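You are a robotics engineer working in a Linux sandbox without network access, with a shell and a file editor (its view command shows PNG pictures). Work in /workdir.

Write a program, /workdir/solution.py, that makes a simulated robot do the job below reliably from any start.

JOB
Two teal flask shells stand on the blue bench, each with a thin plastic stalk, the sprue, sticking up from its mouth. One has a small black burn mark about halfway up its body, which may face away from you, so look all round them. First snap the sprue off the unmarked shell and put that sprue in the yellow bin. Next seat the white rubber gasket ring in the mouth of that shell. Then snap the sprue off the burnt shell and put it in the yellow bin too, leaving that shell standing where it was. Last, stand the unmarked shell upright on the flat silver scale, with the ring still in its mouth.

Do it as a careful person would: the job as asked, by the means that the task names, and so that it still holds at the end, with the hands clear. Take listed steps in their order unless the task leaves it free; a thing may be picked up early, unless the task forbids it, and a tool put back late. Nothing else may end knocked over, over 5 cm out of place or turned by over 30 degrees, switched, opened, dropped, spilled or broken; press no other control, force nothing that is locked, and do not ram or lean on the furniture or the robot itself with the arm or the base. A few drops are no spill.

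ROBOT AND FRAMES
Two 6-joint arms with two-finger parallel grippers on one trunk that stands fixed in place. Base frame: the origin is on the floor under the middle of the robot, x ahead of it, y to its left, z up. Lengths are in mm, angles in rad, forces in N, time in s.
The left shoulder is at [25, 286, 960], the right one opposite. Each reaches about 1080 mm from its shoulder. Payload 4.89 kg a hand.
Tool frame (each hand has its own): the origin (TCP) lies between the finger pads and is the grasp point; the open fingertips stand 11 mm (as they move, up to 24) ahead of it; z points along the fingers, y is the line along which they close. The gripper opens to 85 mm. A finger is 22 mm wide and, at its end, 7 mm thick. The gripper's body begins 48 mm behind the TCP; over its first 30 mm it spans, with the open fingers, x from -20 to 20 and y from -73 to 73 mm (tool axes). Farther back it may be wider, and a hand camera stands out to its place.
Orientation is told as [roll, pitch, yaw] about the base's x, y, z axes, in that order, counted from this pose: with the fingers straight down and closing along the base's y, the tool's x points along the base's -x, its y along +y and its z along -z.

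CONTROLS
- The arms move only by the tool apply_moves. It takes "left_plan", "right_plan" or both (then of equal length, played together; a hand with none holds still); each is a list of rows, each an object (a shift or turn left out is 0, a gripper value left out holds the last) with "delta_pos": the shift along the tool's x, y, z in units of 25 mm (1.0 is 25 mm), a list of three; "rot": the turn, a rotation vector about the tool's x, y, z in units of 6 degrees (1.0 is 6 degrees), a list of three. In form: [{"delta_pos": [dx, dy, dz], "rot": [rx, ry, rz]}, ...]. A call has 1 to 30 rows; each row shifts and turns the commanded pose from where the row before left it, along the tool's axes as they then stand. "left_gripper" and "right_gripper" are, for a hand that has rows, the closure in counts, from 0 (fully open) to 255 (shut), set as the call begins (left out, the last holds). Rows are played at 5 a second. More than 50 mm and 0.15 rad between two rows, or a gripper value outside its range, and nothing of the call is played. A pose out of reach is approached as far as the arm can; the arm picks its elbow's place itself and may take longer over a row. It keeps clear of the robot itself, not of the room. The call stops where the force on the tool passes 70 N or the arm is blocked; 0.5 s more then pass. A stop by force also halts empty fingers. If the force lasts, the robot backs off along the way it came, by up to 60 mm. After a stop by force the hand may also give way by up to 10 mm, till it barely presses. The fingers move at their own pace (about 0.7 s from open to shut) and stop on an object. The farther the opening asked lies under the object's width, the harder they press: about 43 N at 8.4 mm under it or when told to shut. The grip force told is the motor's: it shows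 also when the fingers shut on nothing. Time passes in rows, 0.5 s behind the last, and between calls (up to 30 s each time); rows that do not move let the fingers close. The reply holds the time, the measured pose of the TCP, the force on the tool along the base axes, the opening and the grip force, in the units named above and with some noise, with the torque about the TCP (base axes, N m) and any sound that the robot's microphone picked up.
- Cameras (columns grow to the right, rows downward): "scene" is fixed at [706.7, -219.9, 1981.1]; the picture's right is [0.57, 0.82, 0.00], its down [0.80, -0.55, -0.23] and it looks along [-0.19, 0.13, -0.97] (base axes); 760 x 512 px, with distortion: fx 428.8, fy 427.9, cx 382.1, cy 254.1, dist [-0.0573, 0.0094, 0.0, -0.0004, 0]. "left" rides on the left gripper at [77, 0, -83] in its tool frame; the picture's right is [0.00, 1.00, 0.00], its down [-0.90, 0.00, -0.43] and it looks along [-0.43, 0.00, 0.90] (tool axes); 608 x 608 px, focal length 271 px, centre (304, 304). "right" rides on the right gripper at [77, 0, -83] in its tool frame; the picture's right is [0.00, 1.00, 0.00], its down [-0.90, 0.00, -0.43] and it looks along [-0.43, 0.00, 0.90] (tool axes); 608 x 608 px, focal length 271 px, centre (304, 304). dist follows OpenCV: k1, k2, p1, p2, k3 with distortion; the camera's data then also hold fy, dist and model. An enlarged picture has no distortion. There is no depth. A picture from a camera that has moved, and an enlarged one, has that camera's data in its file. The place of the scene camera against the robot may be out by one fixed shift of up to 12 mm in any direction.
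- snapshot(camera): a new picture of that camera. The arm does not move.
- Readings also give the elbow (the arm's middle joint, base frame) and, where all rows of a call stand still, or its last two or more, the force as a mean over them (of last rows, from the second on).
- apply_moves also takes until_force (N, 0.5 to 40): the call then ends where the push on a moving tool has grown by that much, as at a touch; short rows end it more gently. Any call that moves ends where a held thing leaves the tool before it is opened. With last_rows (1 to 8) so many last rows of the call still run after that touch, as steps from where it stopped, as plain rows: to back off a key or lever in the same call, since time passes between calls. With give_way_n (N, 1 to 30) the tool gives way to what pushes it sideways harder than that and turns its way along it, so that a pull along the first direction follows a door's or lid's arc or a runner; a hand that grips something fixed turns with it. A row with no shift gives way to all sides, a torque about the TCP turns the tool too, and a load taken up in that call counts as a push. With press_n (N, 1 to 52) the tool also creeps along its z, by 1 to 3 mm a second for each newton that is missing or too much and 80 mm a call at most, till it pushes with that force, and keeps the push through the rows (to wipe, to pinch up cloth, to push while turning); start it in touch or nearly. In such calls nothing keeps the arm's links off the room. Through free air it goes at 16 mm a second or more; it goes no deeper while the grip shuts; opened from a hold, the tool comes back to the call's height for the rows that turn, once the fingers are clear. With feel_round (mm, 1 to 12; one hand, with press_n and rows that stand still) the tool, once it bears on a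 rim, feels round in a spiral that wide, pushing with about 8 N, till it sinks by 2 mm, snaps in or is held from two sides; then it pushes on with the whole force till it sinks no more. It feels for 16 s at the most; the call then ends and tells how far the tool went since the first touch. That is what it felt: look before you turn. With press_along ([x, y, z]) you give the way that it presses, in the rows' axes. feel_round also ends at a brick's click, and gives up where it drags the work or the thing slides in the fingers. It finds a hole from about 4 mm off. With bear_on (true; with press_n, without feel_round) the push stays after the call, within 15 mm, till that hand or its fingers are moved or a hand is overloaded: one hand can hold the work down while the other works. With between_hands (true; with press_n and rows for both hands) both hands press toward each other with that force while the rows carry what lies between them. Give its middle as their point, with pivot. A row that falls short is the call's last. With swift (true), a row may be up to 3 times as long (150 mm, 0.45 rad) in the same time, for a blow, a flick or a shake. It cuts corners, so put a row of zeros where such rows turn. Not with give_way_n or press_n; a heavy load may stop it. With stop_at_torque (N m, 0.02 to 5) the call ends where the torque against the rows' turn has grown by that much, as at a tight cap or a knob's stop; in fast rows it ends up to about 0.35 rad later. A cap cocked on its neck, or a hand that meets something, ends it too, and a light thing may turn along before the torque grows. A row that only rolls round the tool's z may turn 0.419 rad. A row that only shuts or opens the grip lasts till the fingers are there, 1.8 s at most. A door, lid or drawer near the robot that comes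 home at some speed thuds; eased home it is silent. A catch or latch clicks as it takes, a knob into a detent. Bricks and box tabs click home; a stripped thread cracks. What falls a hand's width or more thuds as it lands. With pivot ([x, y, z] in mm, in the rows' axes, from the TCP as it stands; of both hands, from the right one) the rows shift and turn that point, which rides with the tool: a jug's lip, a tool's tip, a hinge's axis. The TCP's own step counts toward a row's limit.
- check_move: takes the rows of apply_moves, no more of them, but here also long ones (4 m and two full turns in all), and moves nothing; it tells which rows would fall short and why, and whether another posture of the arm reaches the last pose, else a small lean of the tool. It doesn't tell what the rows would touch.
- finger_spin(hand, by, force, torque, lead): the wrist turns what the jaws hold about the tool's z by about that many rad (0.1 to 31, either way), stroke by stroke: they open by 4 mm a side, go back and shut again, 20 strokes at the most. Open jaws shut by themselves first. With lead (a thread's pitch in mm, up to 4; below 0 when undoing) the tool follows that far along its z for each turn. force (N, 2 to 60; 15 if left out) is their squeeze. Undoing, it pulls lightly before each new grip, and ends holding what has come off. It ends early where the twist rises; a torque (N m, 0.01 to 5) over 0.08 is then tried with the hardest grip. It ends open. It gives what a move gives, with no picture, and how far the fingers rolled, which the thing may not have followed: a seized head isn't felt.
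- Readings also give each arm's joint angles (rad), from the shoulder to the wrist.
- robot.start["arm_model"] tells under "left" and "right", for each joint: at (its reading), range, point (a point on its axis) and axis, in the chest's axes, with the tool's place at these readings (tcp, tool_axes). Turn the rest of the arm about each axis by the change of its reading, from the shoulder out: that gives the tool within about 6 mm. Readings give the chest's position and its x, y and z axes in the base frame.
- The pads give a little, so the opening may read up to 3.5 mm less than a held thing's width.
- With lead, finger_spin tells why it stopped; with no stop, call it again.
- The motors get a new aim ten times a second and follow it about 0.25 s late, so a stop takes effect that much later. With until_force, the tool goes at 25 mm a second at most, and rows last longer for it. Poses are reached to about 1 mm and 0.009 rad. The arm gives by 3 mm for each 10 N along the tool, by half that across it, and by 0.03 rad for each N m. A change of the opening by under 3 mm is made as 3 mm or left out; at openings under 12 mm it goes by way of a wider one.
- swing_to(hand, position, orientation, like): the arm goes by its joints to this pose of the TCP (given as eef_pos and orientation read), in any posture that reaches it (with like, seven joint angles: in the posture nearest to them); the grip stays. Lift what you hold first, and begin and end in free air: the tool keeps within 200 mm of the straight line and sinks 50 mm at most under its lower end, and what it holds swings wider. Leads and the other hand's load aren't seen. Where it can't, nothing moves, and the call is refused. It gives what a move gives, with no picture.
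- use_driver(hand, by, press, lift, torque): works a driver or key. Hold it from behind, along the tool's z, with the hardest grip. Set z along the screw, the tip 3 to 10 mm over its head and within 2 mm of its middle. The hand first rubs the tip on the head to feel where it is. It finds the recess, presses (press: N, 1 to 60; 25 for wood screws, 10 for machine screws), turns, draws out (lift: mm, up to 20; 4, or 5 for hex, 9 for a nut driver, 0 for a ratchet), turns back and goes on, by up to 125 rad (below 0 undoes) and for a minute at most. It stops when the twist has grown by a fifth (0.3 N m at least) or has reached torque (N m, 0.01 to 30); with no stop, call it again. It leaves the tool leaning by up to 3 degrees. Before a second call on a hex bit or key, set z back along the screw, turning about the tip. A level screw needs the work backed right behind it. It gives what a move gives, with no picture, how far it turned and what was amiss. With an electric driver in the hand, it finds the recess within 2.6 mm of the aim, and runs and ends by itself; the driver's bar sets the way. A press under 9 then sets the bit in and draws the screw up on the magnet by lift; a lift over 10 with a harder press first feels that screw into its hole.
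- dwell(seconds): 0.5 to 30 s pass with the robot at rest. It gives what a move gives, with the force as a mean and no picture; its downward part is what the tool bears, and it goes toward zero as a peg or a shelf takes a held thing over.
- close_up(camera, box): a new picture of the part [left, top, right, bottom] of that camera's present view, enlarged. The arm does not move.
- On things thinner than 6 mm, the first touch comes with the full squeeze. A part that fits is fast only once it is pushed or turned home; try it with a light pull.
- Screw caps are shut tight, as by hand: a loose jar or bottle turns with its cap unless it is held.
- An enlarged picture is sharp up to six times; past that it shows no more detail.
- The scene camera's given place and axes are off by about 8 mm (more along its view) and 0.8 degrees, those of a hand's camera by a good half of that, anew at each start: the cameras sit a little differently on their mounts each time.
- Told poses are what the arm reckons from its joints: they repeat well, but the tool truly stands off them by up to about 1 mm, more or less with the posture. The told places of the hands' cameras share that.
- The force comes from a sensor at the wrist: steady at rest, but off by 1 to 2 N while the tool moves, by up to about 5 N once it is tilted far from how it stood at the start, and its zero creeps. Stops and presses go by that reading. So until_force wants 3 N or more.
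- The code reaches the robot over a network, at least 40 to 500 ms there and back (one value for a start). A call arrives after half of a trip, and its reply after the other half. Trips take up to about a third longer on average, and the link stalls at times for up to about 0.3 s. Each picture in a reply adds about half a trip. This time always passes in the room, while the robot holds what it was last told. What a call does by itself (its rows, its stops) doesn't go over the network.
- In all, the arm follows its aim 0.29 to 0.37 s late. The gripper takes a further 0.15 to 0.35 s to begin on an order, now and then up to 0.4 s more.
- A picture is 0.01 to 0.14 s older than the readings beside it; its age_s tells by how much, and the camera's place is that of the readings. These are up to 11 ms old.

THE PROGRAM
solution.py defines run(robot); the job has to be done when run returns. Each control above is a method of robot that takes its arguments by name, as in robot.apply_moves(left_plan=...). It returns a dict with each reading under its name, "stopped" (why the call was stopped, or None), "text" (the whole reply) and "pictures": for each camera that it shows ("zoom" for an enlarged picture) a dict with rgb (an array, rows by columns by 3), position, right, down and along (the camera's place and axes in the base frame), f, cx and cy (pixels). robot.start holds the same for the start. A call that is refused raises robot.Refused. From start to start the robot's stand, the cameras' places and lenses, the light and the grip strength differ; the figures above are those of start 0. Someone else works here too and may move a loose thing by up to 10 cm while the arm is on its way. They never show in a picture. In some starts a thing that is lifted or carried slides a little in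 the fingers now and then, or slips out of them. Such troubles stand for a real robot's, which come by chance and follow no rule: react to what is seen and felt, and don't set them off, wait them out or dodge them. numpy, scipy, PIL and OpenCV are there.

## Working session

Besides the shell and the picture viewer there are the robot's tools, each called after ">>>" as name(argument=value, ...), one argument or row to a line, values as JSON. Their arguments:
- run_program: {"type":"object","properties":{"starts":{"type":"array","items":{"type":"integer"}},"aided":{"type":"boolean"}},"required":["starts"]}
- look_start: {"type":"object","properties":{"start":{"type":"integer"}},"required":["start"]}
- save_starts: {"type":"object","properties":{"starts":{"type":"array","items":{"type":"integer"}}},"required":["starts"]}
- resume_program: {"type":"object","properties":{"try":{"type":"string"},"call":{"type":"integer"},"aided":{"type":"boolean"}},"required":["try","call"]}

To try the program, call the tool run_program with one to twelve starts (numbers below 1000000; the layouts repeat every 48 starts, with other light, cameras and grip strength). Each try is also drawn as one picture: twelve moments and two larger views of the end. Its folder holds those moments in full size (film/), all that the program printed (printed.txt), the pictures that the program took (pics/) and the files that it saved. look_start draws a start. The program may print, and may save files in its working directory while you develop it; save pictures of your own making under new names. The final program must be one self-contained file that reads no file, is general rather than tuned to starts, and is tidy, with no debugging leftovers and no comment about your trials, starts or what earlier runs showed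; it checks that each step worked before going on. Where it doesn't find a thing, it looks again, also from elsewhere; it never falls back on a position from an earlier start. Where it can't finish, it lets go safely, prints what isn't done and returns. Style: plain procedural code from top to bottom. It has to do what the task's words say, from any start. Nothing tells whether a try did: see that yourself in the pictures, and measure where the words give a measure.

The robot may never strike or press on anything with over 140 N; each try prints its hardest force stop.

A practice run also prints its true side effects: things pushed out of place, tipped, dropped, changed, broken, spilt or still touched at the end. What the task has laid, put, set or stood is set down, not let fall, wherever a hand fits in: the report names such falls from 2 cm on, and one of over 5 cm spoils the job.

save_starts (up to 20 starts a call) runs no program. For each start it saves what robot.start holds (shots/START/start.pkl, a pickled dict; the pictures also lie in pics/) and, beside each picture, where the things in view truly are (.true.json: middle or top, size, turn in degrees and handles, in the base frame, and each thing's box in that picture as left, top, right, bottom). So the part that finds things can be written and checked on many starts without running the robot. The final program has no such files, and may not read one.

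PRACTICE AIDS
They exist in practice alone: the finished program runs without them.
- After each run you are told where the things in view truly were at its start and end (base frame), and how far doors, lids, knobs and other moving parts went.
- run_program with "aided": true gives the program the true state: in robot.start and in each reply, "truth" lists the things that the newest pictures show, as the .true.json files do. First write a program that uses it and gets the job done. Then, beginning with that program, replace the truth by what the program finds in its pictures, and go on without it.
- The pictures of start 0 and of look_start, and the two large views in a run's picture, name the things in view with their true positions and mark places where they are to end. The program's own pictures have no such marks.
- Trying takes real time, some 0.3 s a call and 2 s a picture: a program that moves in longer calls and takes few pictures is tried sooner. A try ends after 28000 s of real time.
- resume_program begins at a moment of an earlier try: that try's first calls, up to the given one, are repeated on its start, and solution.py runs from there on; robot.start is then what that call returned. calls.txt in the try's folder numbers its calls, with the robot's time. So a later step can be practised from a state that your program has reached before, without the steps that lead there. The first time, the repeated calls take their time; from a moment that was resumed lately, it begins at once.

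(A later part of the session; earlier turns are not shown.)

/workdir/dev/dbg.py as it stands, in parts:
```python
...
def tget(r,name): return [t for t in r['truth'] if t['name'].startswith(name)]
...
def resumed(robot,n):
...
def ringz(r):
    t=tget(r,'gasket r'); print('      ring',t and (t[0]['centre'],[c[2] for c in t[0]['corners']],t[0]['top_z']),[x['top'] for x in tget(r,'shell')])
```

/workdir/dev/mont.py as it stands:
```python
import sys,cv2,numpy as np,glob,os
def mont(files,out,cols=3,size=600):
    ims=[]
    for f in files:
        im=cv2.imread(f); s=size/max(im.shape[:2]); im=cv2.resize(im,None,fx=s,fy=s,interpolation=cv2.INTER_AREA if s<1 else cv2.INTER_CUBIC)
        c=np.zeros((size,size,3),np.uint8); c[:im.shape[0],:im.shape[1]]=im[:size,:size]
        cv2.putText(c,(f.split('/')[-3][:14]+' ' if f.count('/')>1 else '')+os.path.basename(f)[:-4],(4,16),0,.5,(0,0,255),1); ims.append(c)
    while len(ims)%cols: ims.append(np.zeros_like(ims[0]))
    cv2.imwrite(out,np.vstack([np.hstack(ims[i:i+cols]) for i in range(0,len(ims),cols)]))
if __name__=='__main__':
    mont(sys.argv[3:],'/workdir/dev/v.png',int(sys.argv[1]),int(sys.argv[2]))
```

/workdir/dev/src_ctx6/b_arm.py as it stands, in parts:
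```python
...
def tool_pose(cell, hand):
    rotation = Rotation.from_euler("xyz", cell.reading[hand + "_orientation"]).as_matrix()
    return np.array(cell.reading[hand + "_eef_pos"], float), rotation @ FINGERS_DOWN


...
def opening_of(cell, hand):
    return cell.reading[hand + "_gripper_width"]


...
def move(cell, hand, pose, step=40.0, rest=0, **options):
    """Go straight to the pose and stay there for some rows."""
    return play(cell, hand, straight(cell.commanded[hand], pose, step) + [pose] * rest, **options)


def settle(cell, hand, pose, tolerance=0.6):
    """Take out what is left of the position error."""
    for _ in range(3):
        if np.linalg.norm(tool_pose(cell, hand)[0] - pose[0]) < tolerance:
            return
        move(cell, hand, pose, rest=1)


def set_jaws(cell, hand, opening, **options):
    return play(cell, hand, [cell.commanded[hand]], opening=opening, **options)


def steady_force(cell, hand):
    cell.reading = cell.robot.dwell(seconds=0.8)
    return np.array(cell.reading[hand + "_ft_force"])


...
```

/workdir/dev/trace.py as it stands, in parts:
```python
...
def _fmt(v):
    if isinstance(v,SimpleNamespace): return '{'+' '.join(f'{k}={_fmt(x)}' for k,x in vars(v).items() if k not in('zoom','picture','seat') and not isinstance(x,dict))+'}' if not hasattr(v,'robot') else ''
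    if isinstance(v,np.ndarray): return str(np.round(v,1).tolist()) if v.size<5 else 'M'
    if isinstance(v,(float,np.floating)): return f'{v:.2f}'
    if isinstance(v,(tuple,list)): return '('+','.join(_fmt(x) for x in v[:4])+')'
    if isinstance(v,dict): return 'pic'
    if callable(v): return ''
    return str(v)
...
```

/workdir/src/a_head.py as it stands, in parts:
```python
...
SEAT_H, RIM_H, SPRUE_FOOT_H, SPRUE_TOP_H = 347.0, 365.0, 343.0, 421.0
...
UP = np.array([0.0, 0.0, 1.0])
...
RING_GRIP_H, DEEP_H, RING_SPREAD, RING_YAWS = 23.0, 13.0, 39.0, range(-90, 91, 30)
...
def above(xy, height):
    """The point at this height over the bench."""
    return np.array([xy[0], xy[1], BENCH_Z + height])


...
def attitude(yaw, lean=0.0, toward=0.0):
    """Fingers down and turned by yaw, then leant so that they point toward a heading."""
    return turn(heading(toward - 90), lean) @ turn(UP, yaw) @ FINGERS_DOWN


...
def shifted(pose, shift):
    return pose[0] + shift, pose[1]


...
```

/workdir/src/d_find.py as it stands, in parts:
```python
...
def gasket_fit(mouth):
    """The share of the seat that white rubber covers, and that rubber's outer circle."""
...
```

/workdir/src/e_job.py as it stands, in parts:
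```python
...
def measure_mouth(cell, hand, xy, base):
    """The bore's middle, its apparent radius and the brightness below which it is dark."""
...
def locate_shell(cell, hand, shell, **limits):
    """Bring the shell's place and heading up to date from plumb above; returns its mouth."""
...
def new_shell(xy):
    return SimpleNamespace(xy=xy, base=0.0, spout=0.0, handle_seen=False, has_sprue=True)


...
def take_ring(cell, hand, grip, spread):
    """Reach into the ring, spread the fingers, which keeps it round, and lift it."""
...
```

View /workdir/dev/v.png

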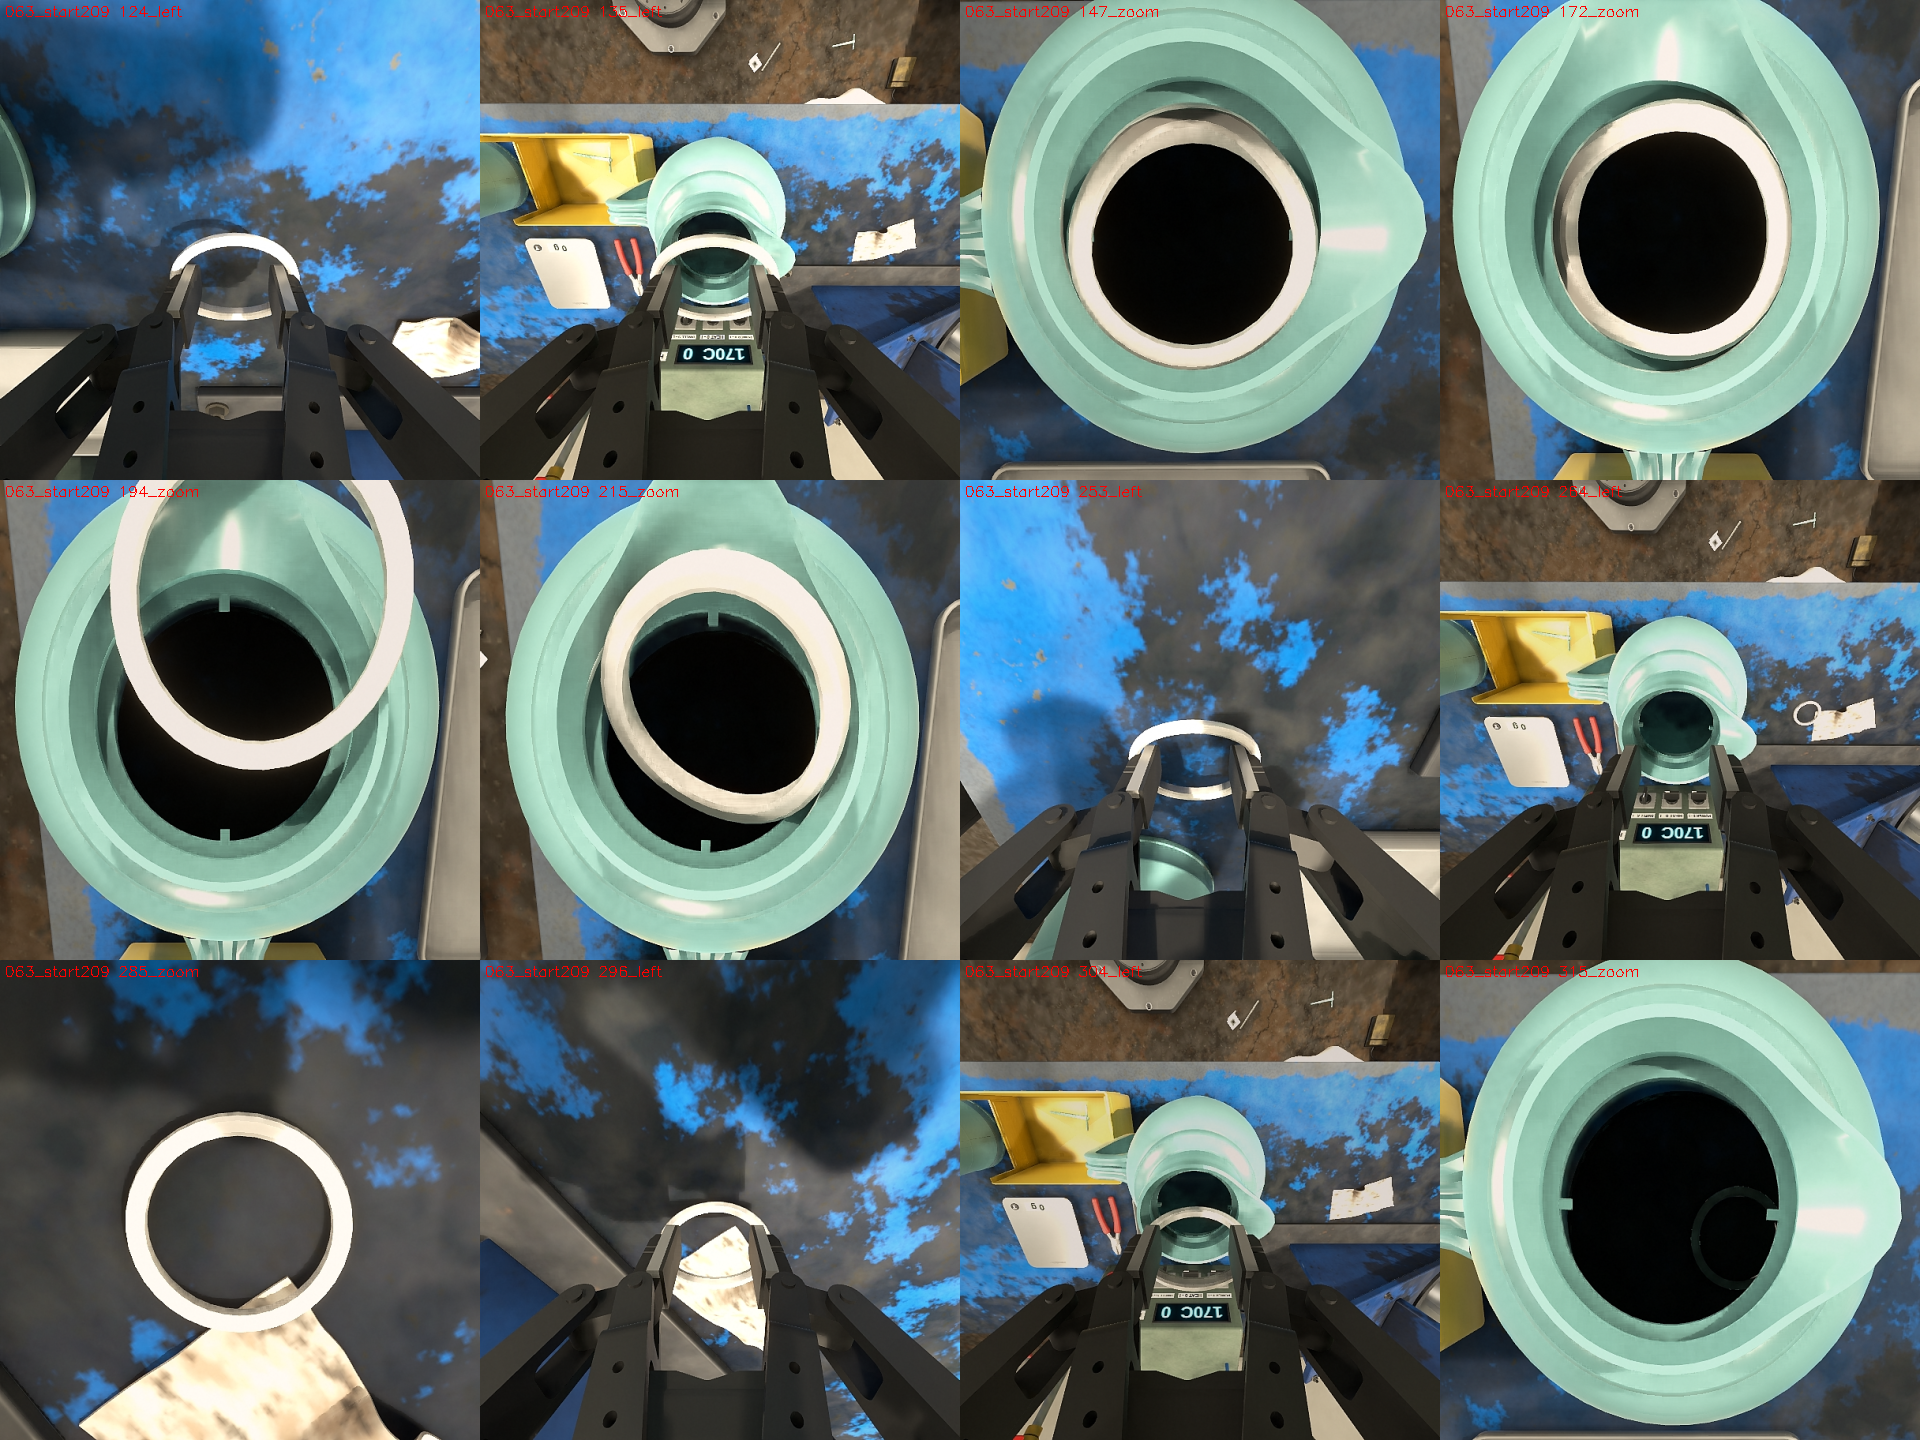

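```bash
cd /workdir && python3 - <<'E'
import cv2,numpy as np
P='runs/063_start209/pics/'
ims=[]
for n in ['124_left','135_left','253_left','296_left','304_left','264_left']:
    im=cv2.imread(P+n+'.png')[250:450,200:400]
    im=cv2.resize(im,None,fx=3,fy=3,interpolation=cv2.INTER_CUBIC); cv2.putText(im,n,(4,20),0,.7,(0,0,255),2); ims.append(im)
cv2.imwrite('dev/v.png',np.vstack([np.hstack(ims[:3]),np.hstack(ims[3:])]))
E
sed -n '120,146p;285,315p' runs/063_start209/calls.txt | cut -c1-220
```

```text
120 234.3 s close_up
121 236.6 s apply_moves
122 238.6 s apply_moves
123 239.6 s apply_moves
124 242.8 s apply_moves
125 244.8 s apply_moves
126 246.0 s apply_moves
127 249.2 s apply_moves
128 251.5 s apply_moves
129 252.7 s apply_moves
130 254.7 s apply_moves
131 256.9 s apply_moves
132 258.1 s apply_moves
133 261.4 s apply_moves
134 263.6 s apply_moves
135 264.8 s apply_moves
136 266.9 s apply_moves
137 269.1 s apply_moves
138 270.3 s apply_moves
139 271.8 s apply_moves
140 274.2 s apply_moves
141 274.4 s snapshot
142 274.8 s close_up
143 276.0 s apply_moves
144 280.6 s apply_moves
145 283.0 s apply_moves
146 284.4 s apply_moves
285 572.4 s apply_moves
286 572.6 s snapshot
287 575.0 s apply_moves
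288 575.2 s snapshot
289 578.7 s apply_moves
290 578.9 s snapshot
291 583.7 s apply_moves
292 583.9 s snapshot
293 586.3 s apply_moves
294 586.5 s snapshot
295 589.8 s apply_moves
296 590.0 s snapshot
297 592.0 s apply_moves
298 598.8 s apply_moves
299 600.9 s apply_moves
```

View /workdir/dev/v.png

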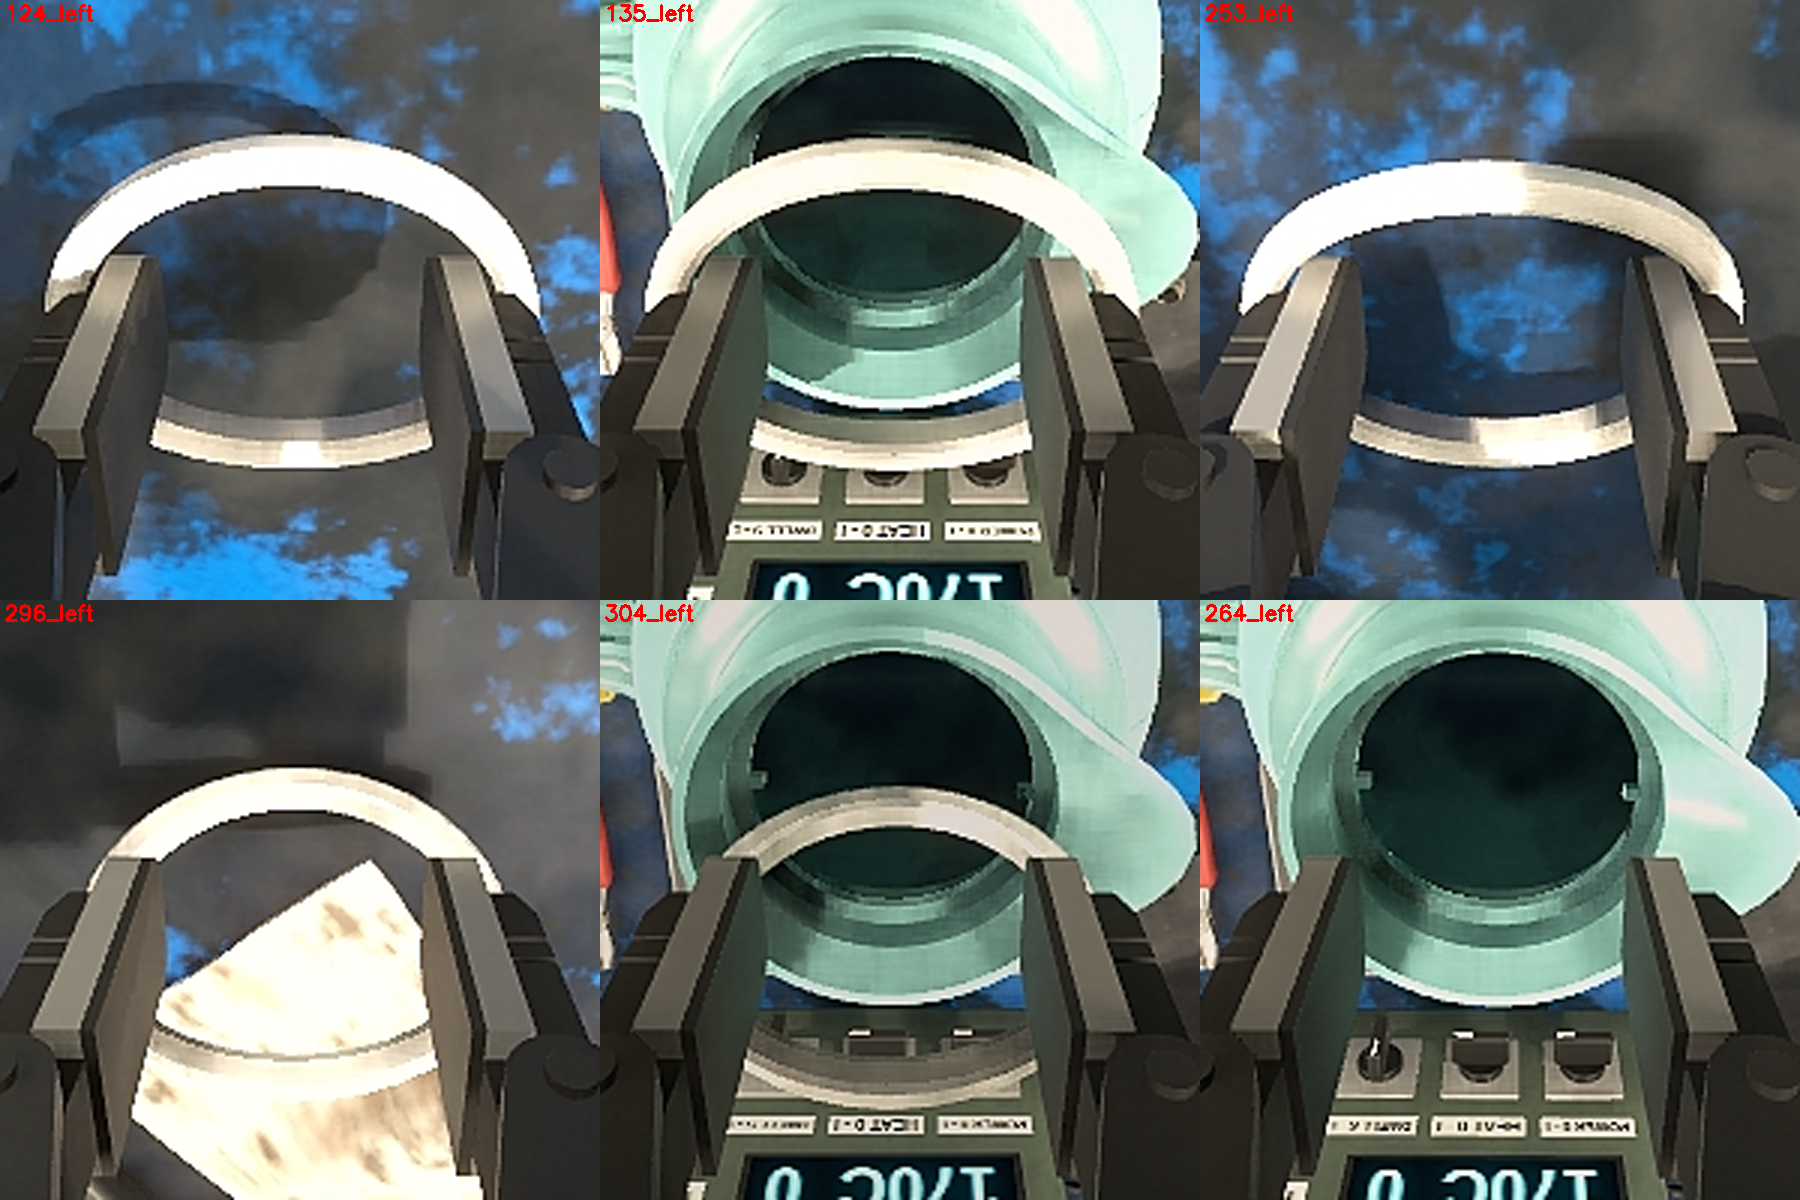

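```bash
cd /workdir && cat dev/data.py | head -60; cat dev/mk.sh; cat dev/e26.py; cat dev/dbg.py | head -40; ls runs | tail -70 | tr '\n' ' '; cat build.sh
```

```text
import pickle,glob,json,cv2,numpy as np,time,sys
for f in ('a_head','b_arm','c_look','d_find'): exec(open(f'/workdir/src/{f}.py').read())
np.set_printoptions(suppress=True,precision=2,linewidth=200)
def load(f):
    f=f[:-4] if f.endswith('.png') else f
    c={k:(np.array(v) if isinstance(v,list) else v) for k,v in json.load(open(f+'.json')).items()}
    c['rgb']=cv2.imread(f+'.png')[:,:,::-1].copy(); return c
def layout(n):
    n%=48
    for c in ('scene','left','right'):
        for t in json.load(open(f'/workdir/shots/{n}/pics/000_{c}.true.json'))['things']:
            if t['name']=='sample bin': b=np.array(t['centre'][:2]); return SimpleNamespace(bin=b,A=b+[5,250],B=b+[5,-250],ring=b+[70,450],scale=b+[260,-140],tray=b+[235,220])
STARTS=sorted(int(f.split('/')[-1]) for f in glob.glob('/workdir/shots/*'))
def start(n): return pickle.load(open(f'/workdir/shots/{n}/start.pkl','rb'))
def zooms(run): return sorted(glob.glob(run+'/pics/*_zoom.png'))
def num(run): return int(run.split('start')[-1])
def perturb(p,rng,hard=1.0):
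    im=np.float32(p['rgb']); k1=1+hard*rng.uniform(-0.1,0.25); k2=1+hard*rng.uniform(-0.22,0.08); cast=1+hard*rng.uniform(-0.04,0.04,3)
    im=np.minimum(im*k1,255)*k2*cast
    if rng.random()<0.3*hard: im=cv2.GaussianBlur(im,(0,0),0.8)
    im+=rng.normal(0,hard*rng.uniform(0,4),im.shape)
    return {**p,'rgb':np.uint8(np.clip(im,0,255)),'k':(round(k1,2),round(k2,2),cast.round(2).tolist())}
mk () 
{ 
    ( cat src/{a_head,b_arm,c_look,d_find,e_job}.py dev/dbg.py dev/trace.py dev/e26.py;
    echo "RUN='$1'; N=$2" ) > solution.py
}
def _body(robot):
    import re
    cell=resumed(robot,N); _CELL[0]=cell; h='left'
    L=open(f'/workdir/runs/{RUN}/log.txt').read().split('\n')
    m=[re.search(r'xy=\[(.*?), (.*?)\] radius=([\d.]+)',l) for l in L[:8] if 'measure_mouth(left' in l]
    a,b=[np.array(x.groups(),float) for x in m]
    cell.camera_error[h]=np.r_[(a[:2]-b[:2])/2,208*(1-54/(a[2]+b[2]))]@attitude(-90)
    A=new_shell((a[:2]+b[:2])/2); A.spout=90; A.has_sprue=False; A.handle_seen=True; cell.shells=[A]; cell.parked={'right'}
    cell.ring_place=A.xy+[65,200]
    try: seat_gasket(cell,A); print('seated')
    except CannotFinish as e: print(e)
_run=_body

def show(cell,h,tag=''):
    S=cell.reading
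    print(f'{tag:10s}',h[0],'t',S['t'],S[h+'_eef_pos'],S[h+'_orientation'],'F',S[h+'_ft_force'],'T',S[h+'_wrist_torque'],'w',S[h+'_gripper_width'],S[h+'_grip_force'],
      [l[:60] for l in S['text'].split('\n') if not l.startswith(('left_','right_','left joints','right joints','chest','t:'))] or '')
def tr(r,names=('untri','sprue','gasket r')):
    print('   ',[(t['name'][:5],t.get('centre'),t.get('yaw'),t.get('tilt'),t.get('corners') if t['name'].startswith('gasket r') else t.get('foot_top_z')) for t in r.get('truth',[]) if t['name'].startswith(names)])
def tget(r,name): return [t for t in r['truth'] if t['name'].startswith(name)]
def zoomat(cell,h,c,P,half):
    d=np.array(P,float)-c['position'];z=d@c['along']
    u,v=c['cx']+c['f']*(d@c['right'])/z,c['cy']+c['f']*(d@c['down'])/z
    return cell.robot.close_up(camera=h,box=[int(u-half),int(v-half),int(u+half),int(v+half)])
def which_start(st):
    import pickle,glob
    for f in glob.glob('/workdir/shots/*/start.pkl'):
        s=pickle.load(open(f,'rb'))
        if np.allclose(s['left_eef_pos']+s['right_eef_pos'],list(st['left_eef_pos'])+list(st['right_eef_pos']),atol=.8): return int(f.split('/')[-2])
def brief(cell,tag,f0):
    S=cell.reading
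    print(f'{tag:9s}',S['left_eef_pos'],S['left_orientation'],'F',np.round(np.array(S['left_ft_force'])-f0[0],1).tolist(),'T',np.round(np.array(S['left_wrist_torque'])-f0[1],2).tolist(),'w',S['left_gripper_width'],'POP' if 'pop' in S['text'] else '')
def resumed(robot,n):
    import pickle
    s=pickle.load(open(f'/workdir/shots/{n}/start.pkl','rb'))
    r=robot.dwell(seconds=0.5); r=dict(r); r['arm_model']=s['arm_model']
    for k in ('chest position','chest axes'): r.setdefault(k,s[k])
    r['pictures']=s['pictures']
    cell=new_cell(SimpleNamespace(start=r))
    class P:
        start=r
        def __getattr__(self,n): return getattr(robot,n)
    cell.robot=P()
    return cell
def ringz(r):
    t=tget(r,'gasket r'); print('      ring',t and (t[0]['centre'],[c[2] for c in t[0]['corners']],t[0]['top_z']),[x['top'] for x in tget(r,'shell')])
038_start30 039_start30 040_start30 041_start30 042_start30 043_start30 044_start30 045_start30 046_start34 047_start11 048_start11 049_start34 050_start39 050_start40 050_start41 050_start42 050_start43 050_start44 051_start43 051_start44 051_start45 051_start46 051_start47 051_start48 052_start43 052_start46 052_start49 052_start50 052_start51 052_start52 052_start53 052_start54 053_start20 053_start21 053_start23 053_start25 054_start55 054_start56 054_start57 054_start58 054_start59 054_start60 054_start61 054_start62 054_start63 054_start64 054_start65 054_start66 056_start63 057_start63 058_start63 059_start63 060_start63 061_start63 062_start200 062_start201 062_start202 062_start203 062_start204 062_start205 062_start206 062_start207 062_start208 062_start209 062_start210 062_start211 063_start201 063_start209 063_start46 063_start60 #!/bin/bash
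cd /workdir; cat src/a_head.py src/b_arm.py src/c_look.py src/d_find.py src/e_job.py "$@" > solution.py; python3 -m py_compile solution.py; wc -l solution.py
```

```bash
cd /workdir && for r in runs/05* runs/06*; do [ -f $r/log.txt ] && awk -v r=$(basename $r) '/lay_ring/{f=1;next} f==1&&/measure_mouth/{m=$0;f=2} f==2&&/gasket_fit/{sub(/.*gasket_fit/,"");print r, $0;f=0}' $r/log.txt | sed -E 's/ dark=[0-9.]+//; s/xy=\[[^]]*\] //g'; done; cat runs/063_start209/pics/135_left.json | head -c 900
```

```text
050_start39 ({radius=26.24}) -> {cover=1.00 radius=31.77 misfit=0.76}
050_start40 ({radius=24.45}) -> {cover=0.92 radius=30.25 misfit=0.67}
050_start41 ({radius=25.37}) -> {cover=1.00 radius=30.65 misfit=0.17}
050_start42 ({radius=24.43}) -> {cover=1.00 radius=30.36 misfit=0.50}
050_start44 ({radius=27.52}) -> {cover=1.00 radius=33.15 misfit=0.12}
051_start43 ({radius=25.46}) -> {cover=1.00 radius=30.71 misfit=0.18}
051_start44 ({radius=24.24}) -> {cover=1.00 radius=29.87 misfit=0.22}
051_start45 ({radius=24.39}) -> {cover=1.00 radius=29.59 misfit=1.20}
051_start46 ({radius=24.34}) -> {cover=1.00 radius=29.73 misfit=1.09}
051_start47 ({radius=24.32}) -> {cover=1.00 radius=30.14 misfit=0.59}
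051_start48 ({radius=24.35}) -> {cover=1.00 radius=29.77 misfit=1.01}
052_start43 ({radius=24.43}) -> {cover=1.00 radius=29.87 misfit=1.00}
052_start46 ({radius=25.30}) -> {cover=1.00 radius=30.68 misfit=0.12}
052_start49 ({radius=24.30}) -> {cover=1.00 radius=29.97 misfit=0.56}
052_start50 ({radius=24.32}) -> {cover=1.00 radius=29.79 misfit=1.01}
052_start51 ({radius=24.41}) -> {cover=1.00 radius=29.64 misfit=1.19}
052_start52 ({radius=24.39}) -> {cover=1.00 radius=30.71 misfit=1.11}
052_start53 ({radius=26.12}) -> {cover=1.00 radius=32.00 misfit=0.59}
052_start54 ({radius=25.41}) -> {cover=1.00 radius=30.74 misfit=0.15}
054_start55 ({radius=24.30}) -> {cover=0.90 radius=29.97 misfit=0.73}
054_start56 ({radius=25.49}) -> {cover=1.00 radius=30.71 misfit=0.16}
054_start57 ({radius=24.28}) -> {cover=1.00 radius=30.01 misfit=0.54}
054_start58 ({radius=25.72}) -> {cover=1.00 radius=31.25 misfit=0.93}
054_start59 ({radius=24.30}) -> {cover=1.00 radius=30.08 misfit=0.59}
054_start60 ({radius=27.61}) -> {cover=1.00 radius=33.15 misfit=0.20}
054_start61 ({radius=25.32}) -> {cover=1.00 radius=30.72 misfit=0.13}
054_start62 ({radius=24.42}) -> {cover=1.00 radius=29.83 misfit=0.98}
054_start63 ({radius=23.34}) -> {cover=0.78 radius=28.55 misfit=0.90}
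054_start63 ({radius=24.43}) -> {cover=1.00 radius=30.26 misfit=0.59}
054_start64 ({radius=24.39}) -> {cover=1.00 radius=30.30 misfit=0.48}
054_start65 ({radius=24.45}) -> {cover=1.00 radius=30.36 misfit=1.06}
054_start66 ({radius=24.30}) -> {cover=1.00 radius=29.81 misfit=0.39}
063_start201 ({radius=25.31}) -> {cover=1.00 radius=30.51 misfit=0.18 bulge=0.19}
063_start209 ({radius=23.00}) -> {cover=0.74 radius=28.57 misfit=1.14 bulge=1.55}
063_start209 ({radius=27.05}) -> {cover=0.00 radius=29.85 misfit=1.12 bulge=1.08}
063_start209 ({radius=27.04}) -> {cover=0.00 radius=29.66 misfit=1.57 bulge=0.21}
063_start46 ({radius=24.33}) -> {cover=1.00 radius=29.92 misfit=0.77 bulge=1.19}
063_start60 ({radius=25.36}) -> {cover=1.00 radius=30.69 misfit=0.12 bulge=0.15}
{"position": [560.0, 201.3, 1208.9], "right": [-0.0009, 1.0, 0.0007], "down": [0.9033, 0.0005, 0.4289], "along": [0.4289, 0.0011, -0.9033], "f": 271.0, "cx": 304.0, "cy": 304.0, "age_s": 0.086}
```

```bash
cd /workdir && ls shots | tr '\n' ' '; sed -n 1,12p runs/063_start209/log.txt | cut -c1-200; sed -n '98,118p' runs/063_start209/calls.txt; grep -n "spout_h" runs/063_start209/log.txt | head -8 | cut -c1-200
```

```text
0 1 10 101 11 12 13 14 15 16 17 18 19 2 20 21 22 23 24 25 26 27 28 29 3 30 31 314159 32 33 34 35 36 37 38 39 4 40 41 42 43 44 45 46 47 48 49 5 5003 6 63 7 777 8 9 90210 999983    8.0 c4 find(left shell 555.00 [636.0, 192.0] 347.00) -> {xy=[633.6, 204.6] yaw=0 score=0.54}
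   8.0 c5 measure_mouth(left [633.6, 204.6] 0.00) -> {xy=[633.5, 204.1] radius=27.34 dark=0.27}
   8.0 c5 spout_heading(pic [633.5, 204.1] 0.00) -> 89.50
  18.0 c9 find(left shell 555.00 [633.5, 204.1] 347.00) -> {xy=[639.1, 196.7] yaw=0 score=0.52}
  18.0 c10 measure_mouth(left [639.1, 196.7] 0.00) -> {xy=[639.0, 196.6] radius=27.46 dark=0.27}
  18.0 c10 spout_heading(pic [639.0, 196.6] 0.00) -> 90.00
  18.0 c10 calibrate(left {xy=[636.3, 200.3] base=0.00 spout=90.00 handle_seen=True has_sprue=True}) -> None
  28.1 c14 burn_area(pic {xy=[636.3, 200.3] base=0.00 spout=90.00 handle_seen=True has_sprue=True}) -> 0
  31.6 c16 burn_area(pic {xy=[636.3, 200.3] base=0.00 spout=90.00 handle_seen=True has_sprue=True}) -> 0
  35.2 c18 burn_area(pic {xy=[636.3, 200.3] base=0.00 spout=90.00 handle_seen=True has_sprue=True}) -> 0
  38.7 c20 burn_area(pic {xy=[636.3, 200.3] base=0.00 spout=90.00 handle_seen=True has_sprue=True}) -> 0
  38.7 c20 look_round(left {xy=[636.3, 200.3] base=0.00 spout=90.00 handle_seen=True has_sprue=True} 45) -> 0
98 192.5 s apply_moves
99 194.1 s apply_moves
100 194.3 s snapshot
101 197.7 s apply_moves
102 200.3 s apply_moves
103 200.5 s snapshot
104 200.8 s close_up
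105 202.2 s apply_moves
106 205.5 s apply_moves
107 206.7 s apply_moves
108 207.9 s apply_moves
109 209.1 s apply_moves
110 209.3 s snapshot
111 210.6 s apply_moves
112 215.5 s apply_moves
113 221.3 s apply_moves
114 227.1 s apply_moves
115 228.6 s apply_moves
116 230.5 s apply_moves
117 231.9 s apply_moves
118 233.7 s apply_moves
3:   8.0 c5 spout_heading(pic [633.5, 204.1] 0.00) -> 89.50
6:  18.0 c10 spout_heading(pic [639.0, 196.6] 0.00) -> 90.00
15:  48.5 c24 spout_heading(pic [632.6, -300.3] 0.00) -> 89.50
18:  58.5 c29 spout_heading(pic [636.4, -299.6] 0.00) -> 89.50
49: 165.9 c84 spout_heading(pic [636.4, 200.7] 0.00) -> 90.50
61: 200.3 c104 spout_heading(pic [636.6, 200.5] 0.00) -> 90.00
66: 233.7 c120 spout_heading(pic [639.7, 201.4] 0.00) -> 88.00
74: 274.2 c142 spout_heading(pic [639.2, 201.1] 0.00) -> 88.00
```

>>> save_starts(
  starts=[209],
)

```text
shots/209: start.pkl, pics/000_scene.true.json, pics/000_right.true.json, pics/000_left.true.json
```

```bash
cd /workdir && cp -r src dev/src_ctx7 && cat > dev/e30.py <<'E'
def _setup(robot):
    import re
    cell=resumed(robot,N); _CELL[0]=cell; h='left'
    L=open(f'/workdir/runs/{RUN}/log.txt').read().split('\n')
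    m=[re.search(r'-> \{xy=\[(.*?), (.*?)\] radius=([\d.]+)',l) for l in L[:8] if 'measure_mouth(left' in l]
    a,b=[np.array(x.groups(),float) for x in m]
    cell.camera_error[h]=np.r_[(a[:2]-b[:2])/2,208*(1-54/(a[2]+b[2]))]@attitude(-90)
    A=new_shell((a[:2]+b[:2])/2); A.spout=90; A.has_sprue=False; A.handle_seen=True; cell.shells=[A]; cell.parked={'right'}
    cell.ring_place=A.xy+[65,200]
    return cell,h,A
RUN='063_start209'; N=209
def _body(robot):
    cell,h,A=_setup(robot); cell.release[h]=22
    top=cell.commanded[h]; top=(above([636.6,200.5],SEAT_H+60),top[1])
    print(tool_pose(cell,h)[0], opening_of(cell,h))
    f0=steady_force(cell,h)
    def snap(tag):
        f=steady_force(cell,h)-f0
        r=cell.robot.close_up(camera=h,box=[204,250,404,450])
        print(tag,tool_pose(cell,h)[0].round(1),f.round(1),opening_of(cell,h)); ringz(r)
    snap('top')
    for d in (40,32,27,23,19,16,13):
        move(cell,h,shifted(top,(d-60)*UP),step=2,in_touch=True); snap(d)
    for o in (36,33,22):
        set_jaws(cell,h,o,in_touch=True); snap(f'o{o}')
    del cell.release[h]
    move(cell,h,top,step=10); snap('up')
    m=locate_shell(cell,h,A); print(_fmt(m),_fmt(gasket_fit(m)))
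_run=_body
E
./build.sh dev/dbg.py dev/trace.py dev/e30.py
```

```text
1444 solution.py
```

>>> resume_program(
  try="063_start209",
  call=110,
  aided=true,
)

```text
start 209: the program ran to its end; ended at 263 s after 41 calls; force stops 0; side effects: none; picture: runs/065_start209/film.png
truly, at the start (base frame, mm): untrimmed flask shell middle [635.0, 176.0, 903.0], turned -90.0 degrees; sprue middle [635.0, 200.0, 1102.0], turned -90.0 degrees; sample bin middle [630.0, -50.0, 782.0], turned 0.0 degrees; gasket ring middle [700.0, 400.0, 723.0]; shell top [635.0, 200.0, 1067.0], turned -90.0 degrees; flask shell with a black burn mark middle [635.0, -324.0, 903.0], turned -90.0 degrees; sprue middle [635.0, -300.0, 1102.0], turned -90.0 degrees; bench scale middle [890.0, -190.0, 729.0], turned -90.0 degrees
truly, at the end (base frame, mm): untrimmed flask shell middle [635.0, 176.0, 903.0], turned -90.0 degrees; sprue middle [596.0, -64.0, 727.0], turned 171.0 degrees; sample bin middle [630.0, -50.0, 782.0], turned 0.0 degrees; gasket ring middle [635.0, 200.0, 1070.0]; shell top [635.0, 200.0, 1067.0], turned -90.0 degrees; flask shell with a black burn mark middle [635.0, -324.0, 903.0], turned -90.0 degrees; sprue middle [635.0, -300.0, 1102.0], turned -90.0 degrees; bench scale middle [890.0, -190.0, 729.0], turned -90.0 degrees
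truly, parts that move: power switch of the foil press turns from 0 (shut) to 90 (open) degrees: 90 at the start, 90 to 90 on the way, 90 at the end; air valve of the foil press turns from 90 (shut) to 0 (open) degrees: 0 at the start, 0 to 0 on the way, 0 at the end; bench scale tare button slides from 0 (shut) to 2 (open) mm: -0 at the start, -0 to -0 on the way, -0 at the end; stamp button of the foil press slides from 0 (shut) to 6 (open) mm: -0 at the start, -0 to -0 on the way, -0 at the end; dwell switch of the foil press turns from 0 (shut) to 90 (open) degrees: 0 at the start, 0 to 0 on the way, 0 at the end; stop button of the foil press slides from 0 (shut) to 6 (open) mm: -0 at the start, -0 to -0 on the way, -0 at the end; heat switch of the foil press turns from 0 (shut) to 90 (open) degrees: 90 at the start, 90 to 90 on the way, 90 at the end
[ 636.2  200.9 1126.9] 38.7
top [ 636.2  200.9 1126.8] [ 0.1 -0.1  0.1] 38.7
      ring ([635.0, 201.0, 1107.0], [1108.0, 1108.0, 1107.0, 1107.0], 1111.0) [[635.0, 200.0, 1067.0]]
40 [ 636.3  201.  1107.3] [0.  0.  0.3] 38.7
      ring ([636.0, 201.0, 1088.0], [1088.0, 1088.0, 1088.0, 1088.0], 1092.0) [[635.0, 200.0, 1067.0]]
32 [ 636.7  201.1 1100.2] [-0.3 -0.6  3.9] 38.7
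      ring ([636.0, 201.0, 1081.0], [1080.0, 1081.0, 1081.0, 1080.0], 1088.0) [[635.0, 200.0, 1067.0]]
27 [ 636.3  200.9 1096.4] [-0.3 -0.2  5.1] 39.5
      ring ([636.0, 201.0, 1079.0], [1080.0, 1083.0, 1076.0, 1081.0], 1086.0) [[635.0, 200.0, 1067.0]]
23 [ 636.4  200.7 1091.6] [-0.3 -0.9  4.3] 40.0
      ring ([636.0, 200.0, 1076.0], [1073.0, 1081.0, 1072.0, 1080.0], 1084.0) [[635.0, 200.0, 1067.0]]
19 [ 636.2  201.  1088. ] [0.3 0.1 4.5] 40.0
      ring ([636.0, 200.0, 1074.0], [1071.0, 1078.0, 1070.0, 1077.0], 1082.0) [[635.0, 200.0, 1067.0]]
16 [ 636.3  201.1 1083.4] [-0.5 -0.4  0.7] 39.5
      ring ([636.0, 201.0, 1072.0], [1070.0, 1075.0, 1069.0, 1074.0], 1079.0) [[636.0, 201.0, 1067.0]]
13 [ 636.   200.9 1080.7] [-0.8 -0.8  1.1] 39.5
      ring ([636.0, 201.0, 1071.0], [1070.0, 1074.0, 1070.0, 1071.0], 1077.0) [[636.0, 201.0, 1067.0]]
o36 [ 636.   200.9 1080.9] [-0.7 -1.   0.7] 36.4
      ring ([636.0, 201.0, 1071.0], [1071.0, 1072.0, 1070.0, 1072.0], 1076.0) [[636.0, 201.0, 1067.0]]
o33 [ 636.3  201.2 1080.6] [-0.8 -0.9  0.6] 32.5
      ring ([636.0, 201.0, 1070.0], [1070.0, 1071.0, 1070.0, 1071.0], 1075.0) [[636.0, 201.0, 1067.0]]
o22 [ 636.3  201.  1080.6] [-0.2 -0.8  0. ] 22.1
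      ring ([635.0, 201.0, 1070.0], [1070.0, 1070.0, 1070.0, 1071.0], 1073.0) [[635.0, 201.0, 1067.0]]
up [ 636.4  201.1 1127. ] [-0.1 -0.3 -0.4] 22.4
      ring ([635.0, 200.0, 1070.0], [1070.0, 1071.0, 1070.0, 1071.0], 1074.0) [[635.0, 200.0, 1067.0]]
{xy=[636.0, 200.8] radius=24.43 dark=0.26} {cover=1.00 xy=[636.2, 200.3] radius=30.36 misfit=0.28 bulge=0.44}
t 262.0 {'snap_sprue': 0, 'pick_up_ring': 0, 'take_ring': 0, 'press_ring': 0, 'carry_shell': 0, 'look_round': 0, 'find_bin': 0, 'find': 1}
```

```bash
cd /workdir && python3 dev/mont.py 5 400 $(ls runs/065_start209/pics/*_zoom.png | tail -13)
```

```text
(no output)
```

View /workdir/dev/v.png

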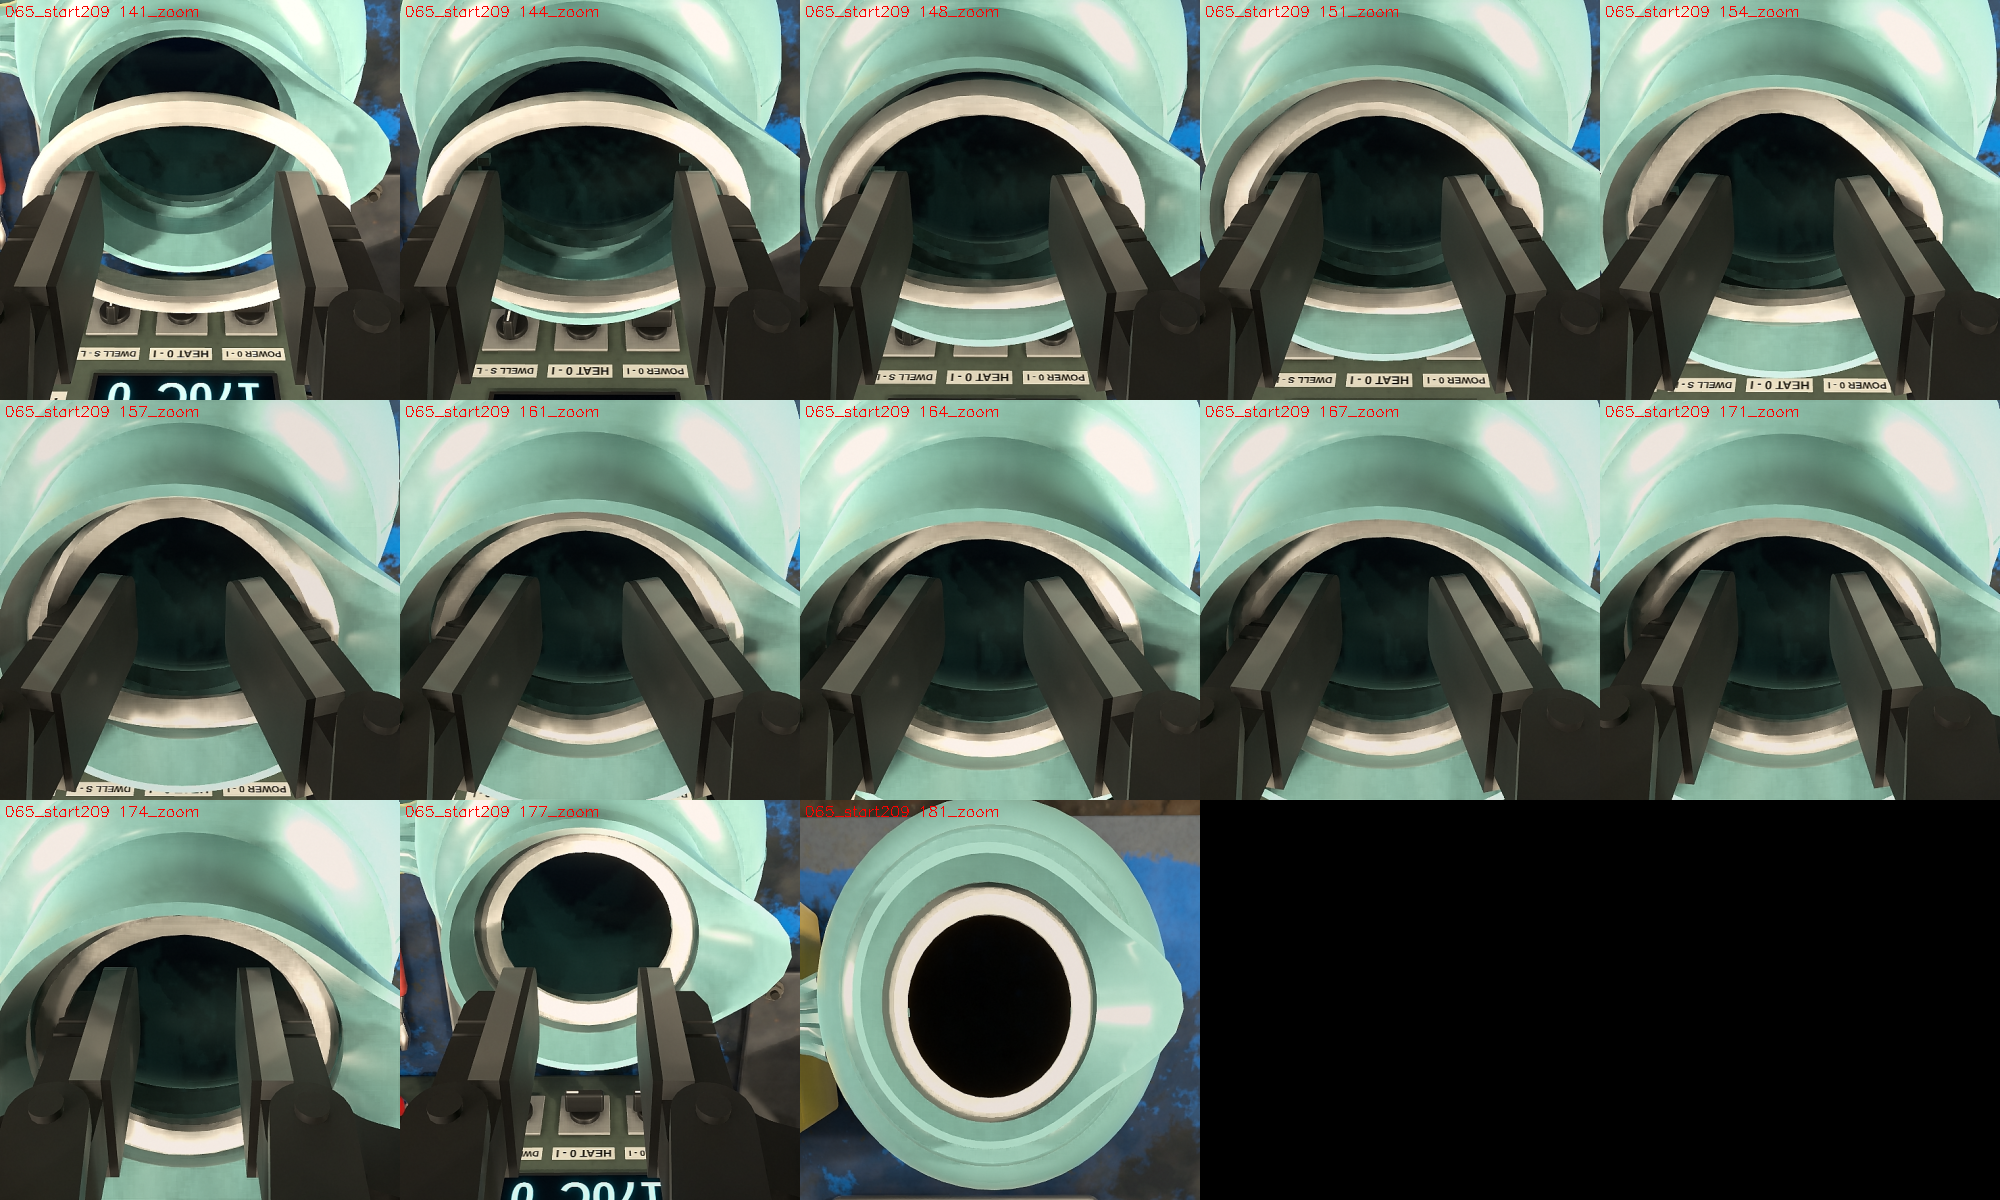

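```bash
cd /workdir && sed -n '1,/^RUN=/p' dev/e30.py > dev/setup.py && cat > dev/e31.py <<'E'
def rz(r):
    t=tget(r,'gasket r'); s=tget(r,'shell')
    if not t: return 'gone'
    t=t[0]; return f"{(np.array(t['centre'])-s[0]['top']).astype(int).tolist()} {[int(c[2]-1067) for c in t['corners']]} top {t['top_z']-1067:.0f}"
def _body(robot):
    cell,h,A=_setup(robot); cell.release[h]=22
    R=cell.commanded[h][1]
    xy=np.array([635.6,200.0])
    for name,off in TESTS:
        top=(above(xy+off,SEAT_H+60),R)
        move(cell,h,top,step=10); settle(cell,h,top)
        r0=rz(cell.robot.snapshot(camera=h))
        move(cell,h,shifted(top,-13*UP),step=8); op=39
        for d,o in V[name]:
            pose=shifted(top,(d-60)*UP)
            if abs(cell.commanded[h][0][2]-pose[0][2])>1:
                if move(cell,h,pose,step=2,rest=1,until_force=15,in_touch=True)[1]: print('STOP',d)
            set_jaws(cell,h,o,in_touch=True)
        cell.release.pop(h)
        move(cell,h,top,step=10)
        r=cell.robot.close_up(camera=h,box=[204,250,404,450])
        print(name,off,r0,'->',rz(r))
        xy=np.array(tget(r,'shell')[0]['top'][:2])+[0.6,0]
        if not tget(r,'gasket r') or tget(r,'gasket r')[0]['centre'][2]<1060: return
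        z=tget(r,'gasket r')[0]['centre'][2]
        take_ring(cell,h,(above(xy,z-720-3+RING_GRIP_H),R),42); set_jaws(cell,h,39)
V={'V0':[(13,36),(13,33),(13,22)],'V1':[(33,33),(17,29),(17,22)],'V2':[(33,35),(24,31),(15,22)],'V3':[(33,33),(13,29),(13,22)]}
TESTS=[(n,o) for o in ((0,0),(2,0),(0,2)) for n in ('V1','V2','V3')]
_run=_body
E
./build.sh dev/dbg.py dev/trace.py dev/setup.py dev/e31.py
```

```text
1455 solution.py
```

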